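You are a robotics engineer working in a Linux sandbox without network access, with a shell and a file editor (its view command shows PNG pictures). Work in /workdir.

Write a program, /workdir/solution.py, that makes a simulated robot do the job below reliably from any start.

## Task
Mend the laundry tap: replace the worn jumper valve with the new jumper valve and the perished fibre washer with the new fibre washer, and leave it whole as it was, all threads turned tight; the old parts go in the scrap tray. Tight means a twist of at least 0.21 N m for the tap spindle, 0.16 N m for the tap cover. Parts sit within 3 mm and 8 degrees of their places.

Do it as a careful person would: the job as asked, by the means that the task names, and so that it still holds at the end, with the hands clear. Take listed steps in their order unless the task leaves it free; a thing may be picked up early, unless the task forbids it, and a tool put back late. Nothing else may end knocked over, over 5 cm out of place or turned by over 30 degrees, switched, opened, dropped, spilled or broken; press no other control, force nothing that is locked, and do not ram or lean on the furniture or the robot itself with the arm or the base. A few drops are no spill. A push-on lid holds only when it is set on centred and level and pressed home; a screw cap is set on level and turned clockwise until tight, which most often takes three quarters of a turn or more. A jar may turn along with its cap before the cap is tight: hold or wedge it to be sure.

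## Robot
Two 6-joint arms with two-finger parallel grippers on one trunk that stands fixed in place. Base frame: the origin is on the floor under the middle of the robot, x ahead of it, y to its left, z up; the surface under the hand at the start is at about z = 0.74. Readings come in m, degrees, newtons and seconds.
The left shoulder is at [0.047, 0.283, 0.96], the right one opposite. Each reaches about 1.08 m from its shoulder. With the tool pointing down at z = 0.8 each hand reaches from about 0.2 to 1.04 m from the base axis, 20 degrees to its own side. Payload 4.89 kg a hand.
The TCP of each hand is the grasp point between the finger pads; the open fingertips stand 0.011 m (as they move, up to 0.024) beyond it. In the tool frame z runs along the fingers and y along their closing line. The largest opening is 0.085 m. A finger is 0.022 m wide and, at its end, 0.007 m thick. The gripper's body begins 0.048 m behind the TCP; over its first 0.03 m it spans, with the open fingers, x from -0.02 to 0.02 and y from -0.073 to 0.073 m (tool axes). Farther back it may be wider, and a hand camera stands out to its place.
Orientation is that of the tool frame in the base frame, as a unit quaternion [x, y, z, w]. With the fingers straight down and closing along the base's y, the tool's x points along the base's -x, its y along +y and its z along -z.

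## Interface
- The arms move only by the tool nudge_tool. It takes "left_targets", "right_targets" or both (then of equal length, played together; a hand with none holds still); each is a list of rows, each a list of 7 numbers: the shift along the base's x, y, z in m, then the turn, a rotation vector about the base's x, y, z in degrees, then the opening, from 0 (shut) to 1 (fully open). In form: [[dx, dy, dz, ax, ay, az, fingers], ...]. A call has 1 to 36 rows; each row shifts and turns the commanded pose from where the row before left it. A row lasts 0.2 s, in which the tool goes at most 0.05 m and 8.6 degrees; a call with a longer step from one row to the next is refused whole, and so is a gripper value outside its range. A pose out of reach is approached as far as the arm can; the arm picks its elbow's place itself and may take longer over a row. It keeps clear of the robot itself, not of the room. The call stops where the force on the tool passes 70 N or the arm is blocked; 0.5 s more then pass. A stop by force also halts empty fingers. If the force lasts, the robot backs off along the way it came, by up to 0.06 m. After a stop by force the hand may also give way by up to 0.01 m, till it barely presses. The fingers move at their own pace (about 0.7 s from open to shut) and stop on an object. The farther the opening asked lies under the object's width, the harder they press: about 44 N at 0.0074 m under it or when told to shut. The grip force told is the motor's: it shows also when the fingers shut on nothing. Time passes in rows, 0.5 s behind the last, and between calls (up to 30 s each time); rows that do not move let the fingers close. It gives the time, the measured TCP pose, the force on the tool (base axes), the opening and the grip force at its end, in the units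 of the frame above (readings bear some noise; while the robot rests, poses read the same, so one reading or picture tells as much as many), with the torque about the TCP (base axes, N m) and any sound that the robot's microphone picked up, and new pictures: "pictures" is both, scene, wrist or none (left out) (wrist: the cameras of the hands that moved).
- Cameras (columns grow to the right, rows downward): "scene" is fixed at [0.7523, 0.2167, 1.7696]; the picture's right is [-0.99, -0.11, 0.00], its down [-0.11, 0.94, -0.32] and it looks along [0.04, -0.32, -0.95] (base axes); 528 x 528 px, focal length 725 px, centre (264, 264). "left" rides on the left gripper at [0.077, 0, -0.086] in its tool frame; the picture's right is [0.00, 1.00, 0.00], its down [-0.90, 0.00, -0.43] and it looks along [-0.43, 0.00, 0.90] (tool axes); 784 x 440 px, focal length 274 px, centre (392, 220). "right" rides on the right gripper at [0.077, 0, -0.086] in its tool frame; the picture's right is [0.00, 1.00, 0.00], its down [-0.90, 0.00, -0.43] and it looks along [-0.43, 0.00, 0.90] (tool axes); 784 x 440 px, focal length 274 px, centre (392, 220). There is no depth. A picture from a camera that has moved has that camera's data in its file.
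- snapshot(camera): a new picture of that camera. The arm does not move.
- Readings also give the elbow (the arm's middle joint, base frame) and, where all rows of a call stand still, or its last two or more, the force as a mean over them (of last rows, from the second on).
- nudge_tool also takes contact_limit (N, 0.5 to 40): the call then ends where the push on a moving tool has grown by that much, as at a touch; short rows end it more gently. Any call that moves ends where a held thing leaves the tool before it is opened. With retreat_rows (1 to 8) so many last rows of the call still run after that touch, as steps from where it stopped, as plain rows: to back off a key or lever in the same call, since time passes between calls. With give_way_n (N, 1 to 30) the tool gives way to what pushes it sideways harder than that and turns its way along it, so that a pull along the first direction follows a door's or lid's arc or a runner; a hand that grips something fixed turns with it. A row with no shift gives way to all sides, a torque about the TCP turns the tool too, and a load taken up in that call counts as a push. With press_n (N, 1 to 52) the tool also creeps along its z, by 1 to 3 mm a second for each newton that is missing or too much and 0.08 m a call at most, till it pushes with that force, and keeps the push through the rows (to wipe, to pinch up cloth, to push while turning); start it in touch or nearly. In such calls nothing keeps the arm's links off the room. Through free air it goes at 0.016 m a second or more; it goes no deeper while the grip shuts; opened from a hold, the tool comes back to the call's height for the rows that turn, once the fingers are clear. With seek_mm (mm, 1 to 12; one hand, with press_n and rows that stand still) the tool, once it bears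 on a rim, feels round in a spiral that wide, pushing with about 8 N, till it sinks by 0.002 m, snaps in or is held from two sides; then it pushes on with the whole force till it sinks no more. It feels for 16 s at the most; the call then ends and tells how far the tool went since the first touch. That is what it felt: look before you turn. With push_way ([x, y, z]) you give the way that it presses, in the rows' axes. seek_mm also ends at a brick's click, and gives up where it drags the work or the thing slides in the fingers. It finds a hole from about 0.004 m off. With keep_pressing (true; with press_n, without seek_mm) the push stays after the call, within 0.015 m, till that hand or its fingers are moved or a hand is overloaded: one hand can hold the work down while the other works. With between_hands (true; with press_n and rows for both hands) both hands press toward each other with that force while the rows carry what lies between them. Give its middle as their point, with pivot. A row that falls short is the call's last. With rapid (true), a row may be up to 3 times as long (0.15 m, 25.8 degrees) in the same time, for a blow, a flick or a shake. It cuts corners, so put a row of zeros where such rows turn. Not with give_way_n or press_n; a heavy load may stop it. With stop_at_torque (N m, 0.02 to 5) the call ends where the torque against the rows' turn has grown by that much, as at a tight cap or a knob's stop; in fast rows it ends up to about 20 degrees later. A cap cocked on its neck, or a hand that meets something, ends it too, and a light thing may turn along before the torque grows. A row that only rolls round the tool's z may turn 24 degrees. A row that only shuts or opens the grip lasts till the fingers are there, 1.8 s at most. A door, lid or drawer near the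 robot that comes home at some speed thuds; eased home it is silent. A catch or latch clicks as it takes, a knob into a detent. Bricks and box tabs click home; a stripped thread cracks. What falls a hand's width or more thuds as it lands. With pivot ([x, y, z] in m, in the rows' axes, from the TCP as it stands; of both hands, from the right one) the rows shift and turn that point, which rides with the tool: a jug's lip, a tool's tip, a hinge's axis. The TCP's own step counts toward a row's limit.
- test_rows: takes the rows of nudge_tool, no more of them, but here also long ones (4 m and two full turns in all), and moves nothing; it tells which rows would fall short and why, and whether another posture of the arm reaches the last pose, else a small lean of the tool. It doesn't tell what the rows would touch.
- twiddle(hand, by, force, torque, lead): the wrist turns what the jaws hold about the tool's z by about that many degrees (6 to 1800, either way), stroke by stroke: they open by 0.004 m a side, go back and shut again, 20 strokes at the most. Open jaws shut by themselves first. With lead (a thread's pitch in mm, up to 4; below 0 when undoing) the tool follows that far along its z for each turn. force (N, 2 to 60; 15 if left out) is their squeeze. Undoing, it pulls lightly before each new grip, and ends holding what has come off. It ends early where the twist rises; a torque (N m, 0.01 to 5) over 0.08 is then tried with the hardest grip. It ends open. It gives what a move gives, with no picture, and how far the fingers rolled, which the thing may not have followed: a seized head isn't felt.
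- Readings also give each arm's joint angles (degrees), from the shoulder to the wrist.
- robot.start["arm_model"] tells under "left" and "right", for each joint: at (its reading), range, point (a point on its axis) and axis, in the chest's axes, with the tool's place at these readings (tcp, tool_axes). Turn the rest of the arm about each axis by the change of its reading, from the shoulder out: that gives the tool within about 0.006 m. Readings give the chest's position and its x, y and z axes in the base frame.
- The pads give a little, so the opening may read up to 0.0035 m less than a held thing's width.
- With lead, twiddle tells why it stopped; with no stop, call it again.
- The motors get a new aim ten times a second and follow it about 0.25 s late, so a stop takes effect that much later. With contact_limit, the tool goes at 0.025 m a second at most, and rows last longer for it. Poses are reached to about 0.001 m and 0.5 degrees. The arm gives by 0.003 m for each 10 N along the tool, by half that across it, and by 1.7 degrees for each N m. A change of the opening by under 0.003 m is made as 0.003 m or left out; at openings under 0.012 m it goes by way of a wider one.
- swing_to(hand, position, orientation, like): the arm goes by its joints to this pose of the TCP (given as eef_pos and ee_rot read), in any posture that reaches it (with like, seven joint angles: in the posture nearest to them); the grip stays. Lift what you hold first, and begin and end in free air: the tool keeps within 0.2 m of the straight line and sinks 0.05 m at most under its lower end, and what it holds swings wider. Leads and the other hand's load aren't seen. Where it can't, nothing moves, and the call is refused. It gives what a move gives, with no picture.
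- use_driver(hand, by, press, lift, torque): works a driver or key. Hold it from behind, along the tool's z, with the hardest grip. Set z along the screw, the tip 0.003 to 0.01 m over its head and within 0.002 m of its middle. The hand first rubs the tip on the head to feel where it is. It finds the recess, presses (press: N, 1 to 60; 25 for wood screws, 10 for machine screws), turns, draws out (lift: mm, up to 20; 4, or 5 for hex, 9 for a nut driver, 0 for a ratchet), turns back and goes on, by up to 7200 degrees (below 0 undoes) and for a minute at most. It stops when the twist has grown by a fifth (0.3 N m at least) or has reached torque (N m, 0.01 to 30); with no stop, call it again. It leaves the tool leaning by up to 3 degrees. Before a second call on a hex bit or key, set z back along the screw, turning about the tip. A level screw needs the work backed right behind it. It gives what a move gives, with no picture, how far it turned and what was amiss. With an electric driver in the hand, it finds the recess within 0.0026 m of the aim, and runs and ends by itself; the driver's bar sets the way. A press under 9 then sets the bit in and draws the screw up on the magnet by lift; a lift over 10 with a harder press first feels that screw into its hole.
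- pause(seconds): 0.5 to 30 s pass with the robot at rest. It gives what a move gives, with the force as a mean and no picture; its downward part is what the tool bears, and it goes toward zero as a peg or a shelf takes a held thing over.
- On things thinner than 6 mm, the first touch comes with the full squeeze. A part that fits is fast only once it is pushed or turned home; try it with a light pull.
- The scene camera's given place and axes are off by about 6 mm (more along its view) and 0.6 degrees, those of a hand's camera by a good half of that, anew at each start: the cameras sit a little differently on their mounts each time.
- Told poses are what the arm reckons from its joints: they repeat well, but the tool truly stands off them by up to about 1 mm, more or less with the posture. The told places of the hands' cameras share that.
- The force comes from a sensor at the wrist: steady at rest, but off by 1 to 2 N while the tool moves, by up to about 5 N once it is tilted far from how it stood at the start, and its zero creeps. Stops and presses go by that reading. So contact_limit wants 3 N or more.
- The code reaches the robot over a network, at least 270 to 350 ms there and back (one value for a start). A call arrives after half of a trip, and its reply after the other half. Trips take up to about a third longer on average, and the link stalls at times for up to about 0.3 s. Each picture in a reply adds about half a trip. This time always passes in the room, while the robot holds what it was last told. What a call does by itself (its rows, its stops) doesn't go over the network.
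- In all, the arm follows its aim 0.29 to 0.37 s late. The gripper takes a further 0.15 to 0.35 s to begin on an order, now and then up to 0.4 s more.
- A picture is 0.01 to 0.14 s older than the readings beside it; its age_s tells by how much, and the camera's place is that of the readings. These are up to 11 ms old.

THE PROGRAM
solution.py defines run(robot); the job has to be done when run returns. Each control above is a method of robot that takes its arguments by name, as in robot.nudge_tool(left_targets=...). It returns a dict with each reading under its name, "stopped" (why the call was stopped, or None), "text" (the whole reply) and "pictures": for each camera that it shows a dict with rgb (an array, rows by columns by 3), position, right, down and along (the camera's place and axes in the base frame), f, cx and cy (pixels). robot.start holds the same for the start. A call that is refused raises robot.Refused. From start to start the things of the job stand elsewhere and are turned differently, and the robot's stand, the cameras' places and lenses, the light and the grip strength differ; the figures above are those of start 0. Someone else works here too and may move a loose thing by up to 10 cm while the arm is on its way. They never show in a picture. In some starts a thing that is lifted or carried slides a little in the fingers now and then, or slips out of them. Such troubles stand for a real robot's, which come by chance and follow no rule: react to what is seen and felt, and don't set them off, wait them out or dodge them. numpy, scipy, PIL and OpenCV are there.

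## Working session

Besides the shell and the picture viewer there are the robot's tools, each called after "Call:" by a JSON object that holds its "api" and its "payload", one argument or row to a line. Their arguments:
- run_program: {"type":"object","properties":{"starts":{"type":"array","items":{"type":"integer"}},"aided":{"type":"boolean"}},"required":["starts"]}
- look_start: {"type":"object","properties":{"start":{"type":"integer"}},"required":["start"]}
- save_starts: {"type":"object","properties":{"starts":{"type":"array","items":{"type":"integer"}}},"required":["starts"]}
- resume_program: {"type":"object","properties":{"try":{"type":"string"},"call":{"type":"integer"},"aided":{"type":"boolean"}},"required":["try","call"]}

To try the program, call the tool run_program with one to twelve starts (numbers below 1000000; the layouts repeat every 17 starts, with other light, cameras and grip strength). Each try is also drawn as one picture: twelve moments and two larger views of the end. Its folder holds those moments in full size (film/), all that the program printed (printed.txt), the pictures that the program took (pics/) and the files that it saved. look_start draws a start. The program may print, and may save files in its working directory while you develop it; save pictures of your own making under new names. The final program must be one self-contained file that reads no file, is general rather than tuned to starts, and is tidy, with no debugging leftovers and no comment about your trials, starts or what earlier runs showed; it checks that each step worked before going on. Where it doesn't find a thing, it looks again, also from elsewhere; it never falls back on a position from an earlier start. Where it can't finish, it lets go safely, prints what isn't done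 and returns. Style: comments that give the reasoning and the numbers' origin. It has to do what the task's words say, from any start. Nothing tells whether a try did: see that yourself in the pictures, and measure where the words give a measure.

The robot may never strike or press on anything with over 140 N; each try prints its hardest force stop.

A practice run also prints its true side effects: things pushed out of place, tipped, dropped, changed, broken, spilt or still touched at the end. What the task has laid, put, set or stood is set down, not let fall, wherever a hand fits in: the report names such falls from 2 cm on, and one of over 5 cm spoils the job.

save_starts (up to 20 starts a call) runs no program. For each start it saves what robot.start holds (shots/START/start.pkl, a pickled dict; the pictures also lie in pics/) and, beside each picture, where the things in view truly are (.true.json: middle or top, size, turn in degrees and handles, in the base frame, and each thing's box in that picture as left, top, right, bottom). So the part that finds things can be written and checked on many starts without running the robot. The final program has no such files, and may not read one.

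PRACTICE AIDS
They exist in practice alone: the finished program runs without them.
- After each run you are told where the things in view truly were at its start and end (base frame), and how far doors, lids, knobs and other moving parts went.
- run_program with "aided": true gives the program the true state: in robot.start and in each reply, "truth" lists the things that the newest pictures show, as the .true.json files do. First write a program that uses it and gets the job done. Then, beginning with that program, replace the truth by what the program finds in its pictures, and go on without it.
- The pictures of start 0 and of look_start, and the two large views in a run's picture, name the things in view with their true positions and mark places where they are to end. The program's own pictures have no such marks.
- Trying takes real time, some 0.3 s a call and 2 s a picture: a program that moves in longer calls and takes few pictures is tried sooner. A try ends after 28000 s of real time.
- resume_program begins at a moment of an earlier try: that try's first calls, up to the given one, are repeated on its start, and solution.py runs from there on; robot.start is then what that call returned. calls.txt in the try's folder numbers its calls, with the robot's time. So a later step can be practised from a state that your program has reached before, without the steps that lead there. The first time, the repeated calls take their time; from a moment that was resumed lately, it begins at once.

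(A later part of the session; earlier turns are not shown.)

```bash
        size = part.width / 2 + 35 * MM if upright else 0.09
        worth = np.minimum(room, size) - 0.04 * np.linalg.norm(ground.points - bench.tap.p + [0.1, 0.03, 0], axis=-1)
        worth[(room < part.width / 2 + 3 * MM) | (ground.points[..., 0] > bench.tap.p[0] + 0.02)] = -1
        spots = []
        while len(spots) < 4 and worth.max() > -1:
            spots.append(at_height(ground.points.reshape(-1, 3)[worth.argmax()], bench.z))
            worth[np.linalg.norm(ground.points - spots[-1], axis=-1) < 0.04] = -1
        return spots

    def tray_spots(self, part):
        """Places in the tray's two halves, the one that is farther from what lies there first."""
        spots = self.bench.tray(np.array([(0, y, 4) for y in ((-24, 24, -12, 12) if part is OLD_WASHER else (30, -30, 15, -15))]) * MM)
        there = [(p.shape, pose) for p, pose in self.bench.places.items() if p is not part]
        return sorted(spots, key=lambda spot: -min(gap(spot[None], there), 0.04))
E
cat > src/g_job.py <<'E'


# ---------------------------------------------------------------- the job

TAKING_OFF = (BUTTON, HANDLE, COVER, SPINDLE)
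SCRAP = (OLD_VALVE, OLD_WASHER)
FITTING = (NEW_VALVE, NEW_WASHER, SPINDLE, COVER, HANDLE, BUTTON)
ATTEMPTS = 8            # for one part; standing a fallen one up can take three of them


class Job:
    def __init__(self, robot):
        self.robot, self.hand = robot, Hand(robot, "right")
        self.bench = Bench(robot, self.hand)
        self.planner = Planner(self.bench)
        self.carried = None     # (part, grip) while a part hangs in the fingers alone
        self.fastened = set()   # parts that were felt to be tight or home
        self.handle_yaw = 0     # on the tap, as it was

    # ------------------------------------------------------------ gripping and letting go

    def close_on(self, part, width):
        """Shuts the fingers and checks that they hold something of that width (the pads give up to 3.5 mm)."""
        self.hand.jaws(0)
        if not -5 * MM < self.hand["opening"] - width < 3 * MM or self.hand["opening"] < 3 * MM:
            raise Setback(f"the fingers didn't close on the {part.name}")

    def regrip(self, part, yaw, z):
        """Takes a new grip on a threaded part, with the wrist turned back."""
        goal = Pose(attitude(yaw), at_height(self.bench.tap.p, z))
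        # The hexagon's corners stand 2.3 mm beyond its flats.
        self.hand.jaws(part.width + 12 * MM)
        self.hand.move(goal)
        self.hand.trim(goal)
        self.close_on(part, part.width)

    def take(self, part, grip):
        """Grips the part, frees it if it is on the tap, and lifts it clear."""
        hand, bench = self.hand, self.bench
        pose = bench.places[part]
        hand.width = grip.opening
        bench.travel(self.planner.backed_off(part, grip, grip.tool))
        # It may have been moved while the hand was on its way.
        if drift(bench.picture(), part.shape, pose, bench.bodies(part)) > 4 * MM:
            raise Setback(f"the {part.name} is no longer where it was")
        hand.trim(self.planner.backed_off(part, grip, grip.tool))
        touched = hand.feel(grip.tool.p - hand.pose.p)
        if np.linalg.norm(grip.tool.p - hand.pose.p) > 2.5 * MM:
            self.planner.failed.append(grip.tool)
            raise Setback(f"the fingers met something on the way to the {part.name}")
        # Fingertips that have come down on the board stay just above it.
        hand.trim(Pose(grip.tool.R, at_height(grip.tool.p, hand.pose.p[2] + 0.5 * MM)) if touched else grip.tool)
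        bench.unsure.add(part)
        self.fastened.discard(part)
        rest = hand["force"][2]
        self.close_on(part, grip.width)
        seated = bench.on_tap(pose) and pose.tilt < 1
        if seated and part.tight:
            self.unscrew(part, rest)
        elif seated and part is BUTTON:
            self.pull_off(rest)
        # Slowly till it is past what it sat on, so that a part that jams doesn't lift the tap.
        rise = bench.z + part.entry - pose.p[2] if bench.on_tap(pose) else 20 * MM
        if hand.feel((max(rise, 0) + 5 * MM) * UP, limit=12):
            raise Setback(f"the {part.name} doesn't come free")
        self.carried = part, grip

    def release(self, part, grip):
        """Opens the fingers and draws them back along their axis."""
        self.carried = None
        self.hand.jaws(grip.opening)
        self.hand.move(self.planner.backed_off(part, grip, self.hand.pose), step=20 * MM)

    def set_down(self, part, grip, tool):
        """Lowers the part till it is felt to rest; the 12 mm each way allow for a slide in the fingers."""
        hand, bench = self.hand, self.bench
        bench.travel(tool.shifted(12 * MM * UP))
        if self.hand["opening"] < grip.width - 5 * MM:
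            raise Setback(f"the {part.name} has slipped out")
        if not hand.feel(-26 * MM * UP) or hand.pose.p[2] > tool.p[2] + 9 * MM:
            self.planner.failed.append(tool)
            raise Setback(f"the place for the {part.name} isn't as it was")
        bench.places[part] = Pose(tool.R, at_height(hand.pose.p, tool.p[2])) @ grip.held
        self.release(part, grip)
        if grip.pitch == 0:
            bench.unsure.discard(part)

    def recover(self):
        """Leaves the hand empty and high after a setback: a carried part is set down on the board first."""
        hand, bench = self.hand, self.bench
        for rank in range(3):
            part, grip = self.carried or (None, None)
            if part is None or hand["opening"] < grip.width - 5 * MM or hand["grasp_force"] < 10:
                break
            spots = self.planner.board_spots(part, grip.pitch == 0)[rank:]
            places = (self.planner.set_down(part, grip, tilt, spots) for tilt in (0, part.lying or 0, 180))
            place = next(filter(None, places), None)
            with contextlib.suppress(Setback):
                if place:
                    self.set_down(part, grip, place)
        self.carried = None
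        with contextlib.suppress(Setback):
            hand.jaws(min(hand["opening"] + 12 * MM, WIDEST))
            hand.feel(-30 * MM * hand.pose.axis, limit=10)
        hand.move(Pose(hand.pose.R, at_height(hand.pose.p, max(bench.high, hand.pose.p[2]))))
        self.robot.pause(seconds=2)     # for what has fallen to come to rest

    # ------------------------------------------------------------ threads and the button

    def stroke(self, by, pace, lead=0.0, **options):
        """Rolls by that many degrees, following the thread; `lead` more at the start keeps a light pull or push."""
        count = int(np.ceil(abs(by) / pace))
        shifts = np.full(count, PITCH * by / 360 / count)
        shifts[:3] += lead / 3
        return self.hand.send([self.hand.row(shift * UP, by / count * UP) for shift in shifts], **options)

    def unscrew(self, part, rest):
        """Turns the part anticlockwise under a pull of about 5 N, until it follows that pull."""
        hand = self.hand
        self.stroke(24, 8)      # gently, while the thread breaks loose
        for _ in range(2 * THREAD_TURNS + 1):
            self.stroke(max(YAW_LIMIT - hand.yaw, 1), 23.5, 2 * MM)
            z = hand.pose.p[2]
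            if hand["force"][2] - rest > -3.2:
                hand.send([hand.row(3 * MM * UP)])
                if hand.pose.p[2] > z + 2 * MM and hand["force"][2] - rest > -4:
                    return
            # 300 degrees are five flats of the hexagon.
            self.regrip(part, hand.yaw - 2 * YAW_LIMIT, z)
        raise Setback(f"the {part.name} doesn't come off its thread")

    def screw_tight(self, part):
        """Turns the part clockwise from the start of its thread until the twist is twice what is asked."""
        hand = self.hand
        z = self.bench.z + part.seat + PITCH * THREAD_TURNS + part.tips + tip_reach(part.width)
        turned, yaw = 0, hand.yaw
        while turned < 360 * (THREAD_TURNS + 2):
            self.regrip(part, yaw, z)
            rest = hand["wrist_torque"][2]
            # Fast rows overrun a stop, so the stroke that should end the thread is slow.
            stopped = self.stroke(-2 * YAW_LIMIT, 23.5 if turned < 360 * (THREAD_TURNS - 1) else 12,
                                  -3 * MM if turned == 0 else -1 * MM, stop_at_torque=0.15)
            while stopped and hand.yaw > -YAW_LIMIT - 5:
                hand.send([hand.row(rotation=-1.5 * UP)])
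                twist = hand["wrist_torque"][2] - rest
                if twist > 2 * part.tight + 0.03:
                    if turned + yaw - hand.yaw < 360 * (THREAD_TURNS - 1):
                        raise Setback(f"the {part.name} binds before the end of its thread")
                    self.fastened.add(part)
                    return
            turned, z = turned + yaw - hand.yaw, hand.pose.p[2]
            yaw = YAW_LIMIT - (YAW_LIMIT + 3 - hand.yaw) % 60 + 3
        raise Setback(f"the thread of the {part.name} doesn't take")

    def pull_off(self, rest):
        """Pulls on the button, 2 N more at each step, till it comes. The tap weighs 27 N and mustn't be lifted."""
        hand, z = self.hand, self.hand.pose.p[2]
        for step in range(20):
            hand.send([hand.row(1 * MM * UP)])
            if hand.pose.p[2] > z + 3 * MM and hand["force"][2] - rest > -5:
                return
            if hand["force"][2] - rest < -25:
                break
        hand.send([hand.row(-(step + 1) * MM * UP / 4)] * 4)
        raise Setback("the button doesn't come off")

    def press_button(self, grip):
        """Presses the button home with the shut fingertips, and tries it with a pull of about 4 N."""
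        hand, bench = self.hand, self.bench
        tool = hand.pose
        self.release(BUTTON, grip)
        for trial in (True, False):
            bench.feel_button()
            hand.send([hand.row()] * 15, press_n=48)
            hand.move(hand.pose.shifted(25 * MM * UP))
            if trial:
                hand.width = grip.opening
                goal = Pose(tool.R, bench.seat(BUTTON).p + (BUTTON.tips + tip_reach(BUTTON.width)) * UP)
                hand.send([hand.row()])
                hand.move(goal, step=10 * MM)
                hand.trim(goal)
                self.close_on(BUTTON, BUTTON.width)
                z = hand.pose.p[2]
                hand.send([hand.row(2 * MM * UP)])
                fast = hand.pose.p[2] < z + 1 * MM
                hand.send([hand.row(-2 * MM * UP)])
                self.release(BUTTON, grip)
        if not fast or abs(bench.feel_button() - bench.z - TAP_TOP) > 1.5 * MM:
            raise Setback("the button isn't home")
        self.fastened.add(BUTTON)

    # ------------------------------------------------------------ the three kinds of step

    def grip_yaw(self, part, pose):
        """The yaw to take a part with: a thread wants the whole stroke ahead."""
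        return -YAW_LIMIT if part.tight and self.bench.on_tap(pose) else 0

    def is_aside(self, part, pose):
        return pose.tilt < 1 and not self.bench.on_tap(pose)

    def put_aside(self, part, pose):
        """Stands the part on the board, or lays it there as a step on the way to that."""
        grip, place = self.planner.transfer(part, pose, self.grip_yaw(part, pose), (0, part.lying or 0),
                                            self.planner.board_spots(part, pose.tilt < 1))
        self.take(part, grip)
        self.set_down(part, grip, place)

    def is_scrapped(self, part, pose):
        if self.bench.on_tap(pose):
            return False
        x, y, z = self.bench.find_tray().inverse()(pose(part.shape.points)).T
        return abs(x).max() < 45 * MM and abs(y).max() < 60 * MM and z.min() < 10 * MM

    def scrap(self, part, pose):
        if self.bench.on_tap(pose):
            self.bench.find_tray()
        tilts = sorted((0, part.lying or 0), key=lambda tilt: abs(tilt - pose.tilt))
        grip, place = self.planner.transfer(part, pose, 0, tilts, self.planner.tray_spots(part))
        self.take(part, grip)
        self.set_down(part, grip, place)

    def is_fitted(self, part, pose):
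        """Well inside the 3 mm and 8 degrees that are allowed, and fastened if it can be."""
        turned = wrapped(pose.yaw - self.bench.tap.yaw - self.handle_yaw, 90) if part is HANDLE else 0
        return (np.linalg.norm(pose.p - self.bench.seat(part).p) < 2 * MM and pose.tilt < 4 and abs(turned) < 5
                and (part in self.fastened or not (part.tight or part is BUTTON)))

    def fit(self, part, pose):
        """Takes the part squarely and puts it on the tap; one that isn't standing free is first stood on the board."""
        hand, bench = self.hand, self.bench
        grip = self.is_aside(part, pose) and self.planner.square_grip(part, pose, 0)
        if not grip:
            return self.put_aside(part, pose)
        if part is SPINDLE and not self.is_fitted(NEW_VALVE, bench.find(NEW_VALVE)):
            return self.achieve(NEW_VALVE, self.is_fitted, self.fit)
        self.take(part, grip)
        yaw = YAW_LIMIT if part.tight else wrapped(bench.tap.yaw + self.handle_yaw, 90)
        home = Pose(attitude(yaw), bench.seat(part).p + (grip.held.p[2] + PITCH * THREAD_TURNS * bool(part.tight)) * UP)
        above = Pose(home.R, at_height(home.p, bench.z + part.entry + grip.held.p[2] + 8 * MM))
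        bench.travel(above)
        hand.trim(above)
        picture, held = bench.picture(), hand.pose @ grip.held
        if drift(picture, part.shape, held) > 2.5 * MM:
            raise Setback(f"the {part.name} has slid in the fingers")
        if drift(picture, TAP_SHAPE, bench.tap, [(part.shape, held), *bench.bodies(part)[1:]]) > 3 * MM:
            self.recover()
            bench.look_round()
            raise Setback("the tap is no longer where it was")
        hand.feel((home.p[2] - above.p[2] - 4 * MM) * UP)
        # Washer and button sit so little lower at home than on a rim that the height doesn't tell.
        for count in range(2):
            if hand.pose.p[2] > home.p[2] + 2.5 * MM or (count == 0 and part in (NEW_WASHER, BUTTON)):
                hand.send([hand.row()], press_n=8, seek_mm=3)
                hand.feel((home.p[2] - hand.pose.p[2] - 4 * MM) * UP)
        if hand.pose.p[2] > home.p[2] + 3 * MM:
            raise Setback(f"the {part.name} doesn't go into its place")
        self.carried = None
        bench.places[part] = Pose(home.R @ grip.held.R, bench.seat(part).p)
        if part is BUTTON:
            self.press_button(grip)
        elif part.tight:
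            self.screw_tight(part)
            bench.places[part] = Pose(hand.pose.R @ grip.held.R, bench.seat(part).p)
        if part is not BUTTON:
            self.release(part, grip)
        bench.unsure.discard(part)

    # ------------------------------------------------------------ all of it

    def achieve(self, part, done, step):
        """Looks at the part and takes the step, over again, until a look shows that it is done."""
        for _ in range(ATTEMPTS):
            try:
                pose = self.bench.find(part)
                if done(part, pose):
                    return
                step(part, pose)
            except (Setback, self.robot.Refused) as trouble:
                print("Setback:", trouble)
                self.recover()
        raise Stuck(f"the {part.name} couldn't be brought to its place")

    def steps(self):
        return ([(f"take off the {part.name}", part, self.is_aside, self.put_aside) for part in TAKING_OFF]
                + [(f"put the {part.name} in the tray", part, self.is_scrapped, self.scrap) for part in SCRAP]
                + [(f"fit the {part.name}", part, self.is_fitted, self.fit) for part in FITTING]
                + [(f"check that the {part.name} is in the tray", part, self.is_scrapped, self.scrap) for part in SCRAP])

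    def run(self):
        left, steps = Hand(self.robot, "left"), self.steps()
        try:
            # One hand does it all. The other makes room and uncovers the scene camera's view.
            left.move(Pose(attitude(0), np.array([0.45, 0.36, 1.15])))
            self.bench.first_look()
            while steps:
                _, part, done, step = steps[0]
                self.achieve(part, done, step)
                steps.pop(0)
            print("The tap is mended.")
        except (Stuck, Setback, self.robot.Refused) as trouble:
            print(f"Stopped, as {trouble}. Not done:", "; ".join(step[0] for step in steps))
        with contextlib.suppress(Setback, self.robot.Refused):
            self.recover()
            self.hand.move(Pose(attitude(0), at_height(self.hand.pose.p, self.bench.high + 0.05)))


def run(robot):
    Job(robot).run()
E
sed -i 's/^import copy$/import contextlib\nimport copy\nimport itertools/' src/a_geometry.py
cat > dev/hook.py <<'E'


# ======================= DEV HOOKS (not in the final program)
import os as _os, sys as _sys, pickle as _pickle, time as _time, traceback as _tb
_START=int(_os.getcwd().split('start')[-1].split('_')[0]) if 'start' in _os.getcwd() else -1
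_REC=[]; _TRUTH={}; _J=None
def _t(): return _J.hand.reply['time_s']
def _f(v,n=1): return '['+' '.join('%.*f'%(n,x) for x in np.ravel(v))+']'
def _log(*a): print('%6.1f'%_t(),*a)
def _wrap(cls,name,after=None,before=None):
    old=getattr(cls,name) if cls else globals()[name]
    def new(*a,**k):
        if before: before(*a,**k)
        t0=_time.process_time(); r=old(*a,**k)
        if after: after(r,_time.process_time()-t0,*a,**k)
        return r
    if cls: setattr(cls,name,new)
    else: globals()[name]=new
class _Robot:
    def __init__(s,r): s._r=r
    def __getattr__(s,k): return getattr(s._r,k)
    def snapshot(s,camera):
        r=s._r.snapshot(camera=camera); h=_J.hand
        for t in r.get('truth',[]): _TRUTH[t['name']]=t
        st=[f.name for f in _tb.extract_stack()]; tag='/'.join(n for n in st if n in('first_look','survey','look_closely','find_tray','take','fit','set_down'))
        pic=dict(r['pictures'][camera]); pic['rgb']=None
        _REC.append(dict(tag=tag,pic=pic,truth=r.get('truth',[]),p=h.pose.p,R=h['ee_rot'],w=h['opening'],t=_t(),cam=camera,part=_PART[0],
            mount=tuple(_J.bench.mount),bc=_J.bench.board_colour,tap=_J.bench.tap and tuple(_J.bench.tap),tray=_J.bench.tray and tuple(_J.bench.tray),
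            places={p.name:tuple(q) for p,q in _J.bench.places.items()}))
        return r
_PART=[None]
def _err(part,pose):
    t=_TRUTH.get(part.name)
    s='at %s tilt %.0f yaw %.0f'%(_f((pose.p-_J.bench.tap.p)/MM),pose.tilt,pose.yaw)
    return s+(' ERR %s true tilt %d'%(_f((pose(part.shape.middle)-t['centre'])/MM),t['tilt']) if t else '')
def _hand(): h=_J.hand; return '%s yaw %.0f F %s Tz %.2f w %.1f'%(_f((h.pose.p-_J.bench.tap.p)/MM),h.yaw,_f(h['force']),h['wrist_torque'][2],h['opening']/MM)
_wrap(Job,'achieve',before=lambda s,part,done,step:(_log('=====',step.__name__,part.name),_PART.__setitem__(0,part.name)))
_wrap(Bench,'seen_in',lambda r,dt,s,P,part,pose:pose is not None and _log('   seen?',r,part.name,_f(match(P,part.shape,pose,s.bodies(part),part.colour),2),_err(part,pose)))
_wrap(Bench,'find',lambda r,dt,s,part:_log('found',part.name,_err(part,r),'cpu %.1f'%dt))
_wrap(Bench,'search',lambda r,dt,s,part,*a:_log('search',part.name,r,'cpu %.1f'%dt))
_wrap(Bench,'find_tray',lambda r,dt,s:_log('tray',_f((r.p-s.tap.p)/MM),'%.0f'%r.yaw,_TRUTH.get('scrap tray') and _f((r.p-_TRUTH['scrap tray']['centre'])/MM)))
_wrap(Bench,'spot_tap',lambda r,dt,s,*a:_log('spot_tap',r and (_f(r.p,4),round(r.yaw,1)),'cpu %.1f'%dt))
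_wrap(Bench,'take_stock',lambda r,dt,s,*a:_log('stock tray',s.tray and (_f(s.tray.p,3),round(s.tray.yaw)),'leaflet',s.leaflet and (_f(s.leaflet.p,3),round(s.leaflet.yaw)),'cpu %.1f'%dt))
_wrap(Bench,'feel_button',lambda r,dt,s:_log('button top %.4f'%r))
_wrap(Bench,'move_tap',before=lambda s,p:_log('TAP MOVED',_f((p.p-s.tap.p)/MM),'%.1f'%(p.yaw-s.tap.yaw)))
def _ft(s,P):
    o=s.bodies()[1:]; t=refine(P,TAP_SHAPE,s.tap,o,(3,3,0),(0,0,3)); _log('   follow',_f((t.p-s.tap.p)[:2]/MM),'%.1f'%(t.yaw-s.tap.yaw),'%.2f'%match(P,TAP_SHAPE,t,o).edges)
_wrap(Bench,'follow_tap',before=_ft)
_wrap(None,'calibrated',lambda r,dt,*a:_log('calibrated',_f(r[0].p/MM),_f(r[1].p,4),'%.1f'%r[1].yaw,'%.2f'%r[2].edges))
_wrap(None,'drift',lambda r,dt,*a:_log('   drift %.1f'%(r/MM)))
def _g(g): y,l=yaw_and_lean(g.R); return '%s yaw %.0f lean %s'%(_f((g.p-_J.bench.tap.p)/MM),y,_f(l[:2],0))
_wrap(Planner,'transfer',lambda r,dt,s,*a:_log('plan grip',_g(r[0].tool),'pitch',r[0].pitch,'open %.0f'%(r[0].opening/MM),'place',_g(r[1]),'cpu %.1f'%dt))
_wrap(Job,'close_on',lambda r,dt,s,*a:_log('   closed',_hand()))
_wrap(Job,'stroke',lambda r,dt,s,*a,**k:_log('   stroke',r,_hand()))
_wrap(Job,'screw_tight',lambda r,dt,s,*a:_log('tight',_hand()))
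_wrap(Job,'pull_off',lambda r,dt,s,*a:_log('pulled',_hand()))
_wrap(Hand,'feel',lambda r,dt,s,*a,**k:_log('   feel',r,_hand()))
def _sent(r,dt,s,rows,**k):
    ex=[l for l in s.reply['text'].split('\n') if l and not l.startswith(('left','right','chest','time','stopped','pictures'))]
    if 'press_n' in k or ex: _log('   sent',k,(s.reply['stopped'] or '')[31:80],_hand() if _J.bench.tap else '',ex)
_wrap(Hand,'send',_sent)
_wrap(Job,'recover',before=lambda s:_log('recover',s.bench.tap and _hand()))
def run(robot):
    global _J
    so=_sys.stdout; _sys.stdout=open('log.txt','w',buffering=1)
    try:
        r=_Robot(robot); _J=Job(r)
        if _os.path.exists('/workdir/dev/extra.py'): exec(open('/workdir/dev/extra.py').read(),globals())
        _J.run(); _log('cpu total %.0f'%_time.process_time())
    except Exception: print('CRASH',_tb.format_exc())
    finally:
        _pickle.dump(_REC,open('rec.pkl','wb')); _sys.stdout.close(); _sys.stdout=so
        L=open('log.txt').read().split('\n'); print('\n'.join(l[:150] for l in L if l.startswith(('Setback','Stopped','The tap','CRASH')))[-600:])
E
cat > build.sh <<'E'
#!/bin/sh
# ./build.sh        -> final program;  ./build.sh dev -> with logging hooks
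cd /workdir; cat src/0_head.py src/a_geometry.py src/b_things.py src/c_vision.py src/c2_search.py src/d_robot.py src/e_bench.py src/f_plan.py src/g_job.py > solution.py
[ "$1" = dev ] && cat dev/hook.py >> solution.py
python -c "import ast;ast.parse(open('/workdir/solution.py').read())" && wc -l solution.py
E
echo '"""Mends the laundry tap."""' > src/0_head.py; chmod +x build.sh; ./build.sh dev; ls runs/026_start107/pics | head; python -m pyflakes solution.py 2>&1 | head
```

```text
1600 solution.py
187_right.json
187_right.png
190_right.json
190_right.png
197_right.json
197_right.png
203_right.json
203_right.png
python3.13: No module named pyflakes
```

```bash
cd /workdir; ls; wc -l src/*.py dev/hook.py solution.py; cat build.sh; cat src/0_head.py src/a_geometry.py src/b_things.py
```

```text
build.sh
dev
pics
runs
shots
solution.py
src
start0
     1 src/0_head.py
   173 src/a_geometry.py
    74 src/b_things.py
   220 src/c2_search.py
   182 src/c_vision.py
   132 src/d_robot.py
   271 src/e_bench.py
   166 src/f_plan.py
   308 src/g_job.py
    73 dev/hook.py
  1600 solution.py
  3200 total
#!/bin/sh
# ./build.sh        -> final program;  ./build.sh dev -> with logging hooks
cd /workdir; cat src/0_head.py src/a_geometry.py src/b_things.py src/c_vision.py src/c2_search.py src/d_robot.py src/e_bench.py src/f_plan.py src/g_job.py > solution.py
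[ "$1" = dev ] && cat dev/hook.py >> solution.py
python -c "import ast;ast.parse(open('/workdir/solution.py').read())" && wc -l solution.py
"""Mends the laundry tap."""
import contextlib
import copy
import itertools
from typing import NamedTuple

import cv2
import numpy as np
from scipy import ndimage
from scipy.optimize import least_squares
from scipy.spatial.transform import Rotation

MM = 0.001
X, Y, UP = np.eye(3)


# ---------------------------------------------------------------- geometry

def turn(vector):
    """Rotation matrix of a rotation vector in degrees."""
    return cv2.Rodrigues(np.radians(np.asarray(vector, float)))[0]


def turn_between(start, end):
    """Rotation vector (degrees, base axes) that takes one orientation to another."""
    return Rotation.from_matrix(end @ start.T).as_rotvec(degrees=True)


def unit(vector):
    return vector / (np.linalg.norm(vector, axis=-1, keepdims=True) + 1e-12)


def angle(a, b):
    return float(np.degrees(np.arccos(np.clip(unit(a) @ unit(b), -1, 1))))


def swing(start, end):
    """The shortest rotation from one direction to another."""
    axis = np.cross(start, end)
    return turn(angle(start, end) * (unit(axis) if np.linalg.norm(axis) > 1e-9 else X))


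def apart(a, b):
    """Distance of two points, seen from above."""
    return float(np.hypot(*(a - b)[:2]))


def wrapped(degrees, period=360):
    return (degrees + period / 2) % period - period / 2


def at_height(point, z):
    return np.array([point[0], point[1], z])


class Pose(NamedTuple):
    R: np.ndarray = np.eye(3)
    p: np.ndarray = np.zeros(3)

    def __call__(self, points):
        return points @ self.R.T + self.p

    def __matmul__(self, other):
        return Pose(self.R @ other.R, self(other.p))

    def inverse(self):
        return Pose(self.R.T, -self.p @ self.R)

    def shifted(self, by):
        return Pose(self.R, self.p + by)

    @property
    def axis(self):
        return self.R[:, 2]

    @property
    def tilt(self):
        return angle(self.axis, UP)

    @property
    def yaw(self):
        return float(np.degrees(np.arctan2(self.R[1, 0], self.R[0, 0])))


class Lathe:
    """A body turned from an outline of (radius, height) corners in mm, listed anticlockwise.

    With 4 or 6 sides it is a prism, whose radii are measured to the flats. `longer` draws a
    four-sided one out to an oblong, by that many mm at each end of x and y.
    """
    CELL, BORDER = 0.25 * MM, 8

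    def __init__(self, outline, sides=36, place=Pose(), longer=(0, 0)):
        self.outline, self.longer = np.array(outline) * MM, np.array(longer) * MM
        self.sides, self.place, self.back = sides, place, place.inverse()
        # Signed distance to the outline, as a picture in (radius, height).
        self.cell = max(self.CELL, np.ptp(self.outline, axis=0).max() / 400)
        self.corner = self.outline.min(0) * [0, 1] - self.BORDER * self.cell
        cells = (self.outline - self.corner) / self.cell
        cells[self.outline[:, 0] == 0, 0] = 0
        solid = np.zeros(np.ceil(cells.max(0)).astype(int)[::-1] + self.BORDER, np.uint8)
        cv2.fillPoly(solid, [np.round(cells).astype(np.int32)], 1)
        outside, inside = (ndimage.distance_transform_edt(m) for m in (1 - solid, solid))
        self.field = (outside - np.maximum(inside - 1, 0)) * self.cell

    def raised(self, by):
        twin = copy.copy(self)
        twin.place = self.place.shifted(by * UP)
        twin.back = twin.place.inverse()
        return twin

    def distance(self, points):
        """Distance of points from the body, below zero inside it."""
        x, y, z = np.moveaxis(self.back(points), -1, 0)
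        if self.sides == 4:
            r = np.maximum(np.maximum(abs(x) - self.longer[0], abs(y) - self.longer[1]), 0)
        elif self.sides == 6:
            r = np.maximum(abs(x), 0.5 * abs(x) + 0.866 * abs(y))
        else:
            r = np.hypot(x, y)
        u, v = (r - self.corner[0]) / self.cell + 0.5, (z - self.corner[1]) / self.cell + 0.5
        cu, cv = np.minimum(u, self.field.shape[1] - 1), np.clip(v, 0, self.field.shape[0] - 1)
        return self.field[cv.astype(int), cu.astype(int)] + np.hypot(u - cu, v - cv) * self.cell

    def mesh(self):
        """Its edges as (start, end, one face's normal, the other's) and faces as (middle, area)."""
        around = (np.arange(self.sides) + 0.5) * 2 * np.pi / self.sides
        ring = np.column_stack([np.cos(around), np.sin(around)])
        ring /= np.cos(np.pi / self.sides) if self.sides < 8 else 1
        here = self.place(np.array([np.column_stack([r * ring + np.sign(r * ring) * self.longer,
                                                     np.full(self.sides, z)]) for r, z in self.outline]))
        beside, above = np.roll(here, -1, 1), np.roll(here, -1, 0)
        across = np.roll(above, -1, 1)
        area = np.cross(across - here, above - beside) / 2
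        normal = unit(area)
        edges = np.concatenate([np.stack([here, beside, normal, np.roll(normal, 1, 0)], 2),
                                np.stack([here, above, normal, np.roll(normal, 1, 1)], 2)]).reshape(-1, 4, 3)
        real = np.linalg.norm(edges[:, 2:], axis=2).min(1) > 0.5
        faces = np.stack([(here + beside + above + across) / 4, area], 2).reshape(-1, 2, 3)
        return edges[real], faces[np.linalg.norm(faces[:, 1], axis=1) > 1e-9]


class Shape:
    """A union of lathes, with points along its edges (for pictures) and over its faces."""

    def __init__(self, *lathes, spacing=2.5 * MM):
        self.lathes = lathes
        edges, faces = (np.concatenate(kind) for kind in zip(*(lathe.mesh() for lathe in lathes)))
        run = edges[:, 1] - edges[:, 0]
        count = np.maximum(np.round(np.linalg.norm(run, axis=1) / spacing), 1).astype(int)
        which = np.repeat(np.arange(len(edges)), count)
        share = np.concatenate([(np.arange(n) + 0.5) / n for n in count])
        points = edges[which, 0] + share[:, None] * run[which]
        outer = self.distance(points) > -0.6 * MM
        self.points, which = points[outer], which[outer]
        self.runs, self.normals = (run / count[:, None])[which], edges[which, 2:]
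        # A bend of over 30 degrees shows from any side, a gentler one only as the outline.
        self.sharp = np.einsum("ij,ij->i", self.normals[:, 0], self.normals[:, 1]) < 0.866
        self.faces = faces[self.distance(faces[:, 0]) > -0.6 * MM]
        self.middle = (self.points.min(0) + self.points.max(0)) / 2
        self.radius = np.linalg.norm(self.points - self.middle, axis=1).max()

    def distance(self, points):
        return np.min([lathe.distance(points) for lathe in self.lathes], axis=0)


def box(length, width, low, high, place=Pose()):
    half = min(length, width) / 2
    return Lathe([(0, low), (half, low), (half, high), (0, high)], 4, place, (length / 2 - half, width / 2 - half))


def level(height, bearing=0):
    """The place of a lathe that lies level at that height (mm) and points along that bearing."""
    return Pose(turn(bearing * UP) @ turn(90 * Y), height * MM * UP)


# ---------------------------------------------------------------- the things of the job
# Outlines are in mm, measured in close pictures from above and from the side. Heights on the
# tap count from the board that its plate stands on.

# Colours as ranges of warmth (log R/B), greenness (log GG/RB) and lightness (mean log), each
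# taken relative to the blue board, which cancels a camera's cast and the light.
BOARD_COLOUR = np.array([-0.22, 0.04, 4.75])
COLOURS = {
    "board": ((-0.12, 0.12), (-0.09, 0.10), (-0.7, 0.6)),
    "red": ((0.7, 3), (-3, -0.35), (-2, 1)),
    "brass": ((0.75, 3), (0.15, 2), (-1.6, 0.45)),
    "chrome": ((0.11, 0.5), (-0.12, 0.12), (-0.5, 2)),
    "verdigris": ((-0.25, 0.6), (0.38, 2), (-1.6, 0.5)),
    "brown": ((0.35, 1.1), (-0.3, 0.2), (-1.6, -0.25)),
    "green": ((-0.05, 0.45), (0.14, 0.45), (-1, 0.3)),
    "yellow": ((0.5, 3), (0.25, 2), (-1, 1.2)),
    "paper": ((0.13, 0.6), (-0.12, 0.12), (0.2, 2)),
}

HANDLE_ARM = [(0, 9), (4.4, 9), (4.3, 17.5), (6.3, 23.5), (6.3, 26), (5.5, 28), (4, 29), (0, 29)]
VALVE_SHAPE = Shape(Lathe([(0, 0), (8.5, 0), (9, 2.5), (9, 5), (3.2, 5), (3.2, 35), (2.5, 36), (0, 36)], 24))
WASHER_SHAPE = Shape(Lathe([(12.3, 0), (19, 0), (19, 3), (12.3, 3)]))
TAP_SHAPE = Shape(box(150, 110, 0, 17), Lathe([(0, 19), (8, 19), (8, 106), (0, 111)], 16, level(48)),
                  Lathe([(0, 17), (28, 17), (28, 23.5), (19, 24), (19, 60), (27, 60), (27, 66), (20, 66), (20, 74.5),
                         (16, 74.5), (16, 80.7), (11.75, 80.7), (11.75, 83), (9.9, 83), (9.9, 66), (0, 66)]))
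TRAY_SHAPE = Shape(Lathe([(0, 0), (45, 0), (45, 22), (42, 22), (42, 4), (0, 4)], 4, longer=(0, 15)), spacing=5 * MM)
# The leaflet is a sheet that leans back on a prop; its origin is the middle of its foot.
LEAFLET_SHAPE = Shape(box(420, 4, 0, 297, Pose(turn(27 * X))), spacing=20 * MM)
TAP_TOP = 148 * MM
PITCH, THREAD_TURNS = 1.5 * MM, 4       # of both threads, as felt in undoing them
# What a part may stand on: the table, the board, the tray's floor, the washer's peg, the tap's plate.
SUPPORTS = np.array([-9, 0, 4, 10, 18]) * MM


class Part(NamedTuple):
    name: str
    shape: Shape
    colour: str
    seat: float             # the height of its foot on the tap
    entry: float            # the height of what it has to pass over on the way there
    width: float            # across the grip
    band: tuple             # from where to where along its axis it has that width
    tips: float             # where the fingertips are on it for fitting, from its foot
    lying: float = None     # the tilt at which it rests on its side
    repeat: int = 0         # degrees from one flat or arm to the next; 0 if it is round
    tight: float = 0        # the twist that its thread needs, in N m


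def part_in_mm(name, shape, colour, seat, entry, width, band, tips, **more):
    return Part(name, shape, colour, seat * MM, entry * MM, width * MM, (band[0] * MM, band[1] * MM), tips * MM, **more)


BUTTON = part_in_mm("tap button", Shape(Lathe([(0, 8), (3, 8), (3, 0), (9, 0), (9, 7), (8.5, 8.5), (8.9, 10), (8.8, 12), (0, 12)], 24)),
              "red", 136, 143, 18, (0, 12), 1.5, lying=90)
HANDLE = part_in_mm("cross handle", Shape(Lathe([(5.3, 0), (10.8, 0), (11.5, 0.7), (11.5, 18.5), (10, 20), (5.3, 20)]),
                                    *(Lathe(HANDLE_ARM, 20, level(11, bearing)) for bearing in (0, 90, 180, 270))),
              "chrome", 116, 143, 58, (7, 15), 2, repeat=90)
COVER = part_in_mm("tap cover", Shape(Lathe([(21.5, 0), (26, 0), (26, 37), (23.5, 38), (23.5, 42), (17, 42), (17, 46), (10.5, 46),
                                       (10.5, 40), (21.5, 37)])),
             "chrome", 66, 143, 52, (0, 37), 14.5, lying=90, tight=0.16)
SPINDLE = part_in_mm("tap spindle", Shape(Lathe([(0, 27), (4, 27), (4, 0), (9.5, 0), (9.5, 40), (4.6, 40), (4.6, 61), (2.7, 61), (2.7, 67),
                                           (2, 68), (0, 68)], 24), Lathe([(5, 9), (14.5, 9), (14.5, 27), (5, 27)], 6)),
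               "brass", 75, 102, 29, (9, 27), 12, lying=90, repeat=60, tight=0.21)
OLD_VALVE = part_in_mm("worn jumper valve", VALVE_SHAPE, "verdigris", 66, 83, 6.4, (6, 35), 20.3, lying=101)
NEW_VALVE = OLD_VALVE._replace(name="jumper valve", colour="brass")
OLD_WASHER = part_in_mm("perished fibre washer", WASHER_SHAPE, "brown", 80.7, 102, 38, (0, 3), -4.5)
NEW_WASHER = OLD_WASHER._replace(name="fibre washer", colour="red")


def mounted(*parts):
    """The lathes of these parts at their places on the tap."""
    return [lathe.raised(part.seat) for part in parts for lathe in part.shape.lathes]
```

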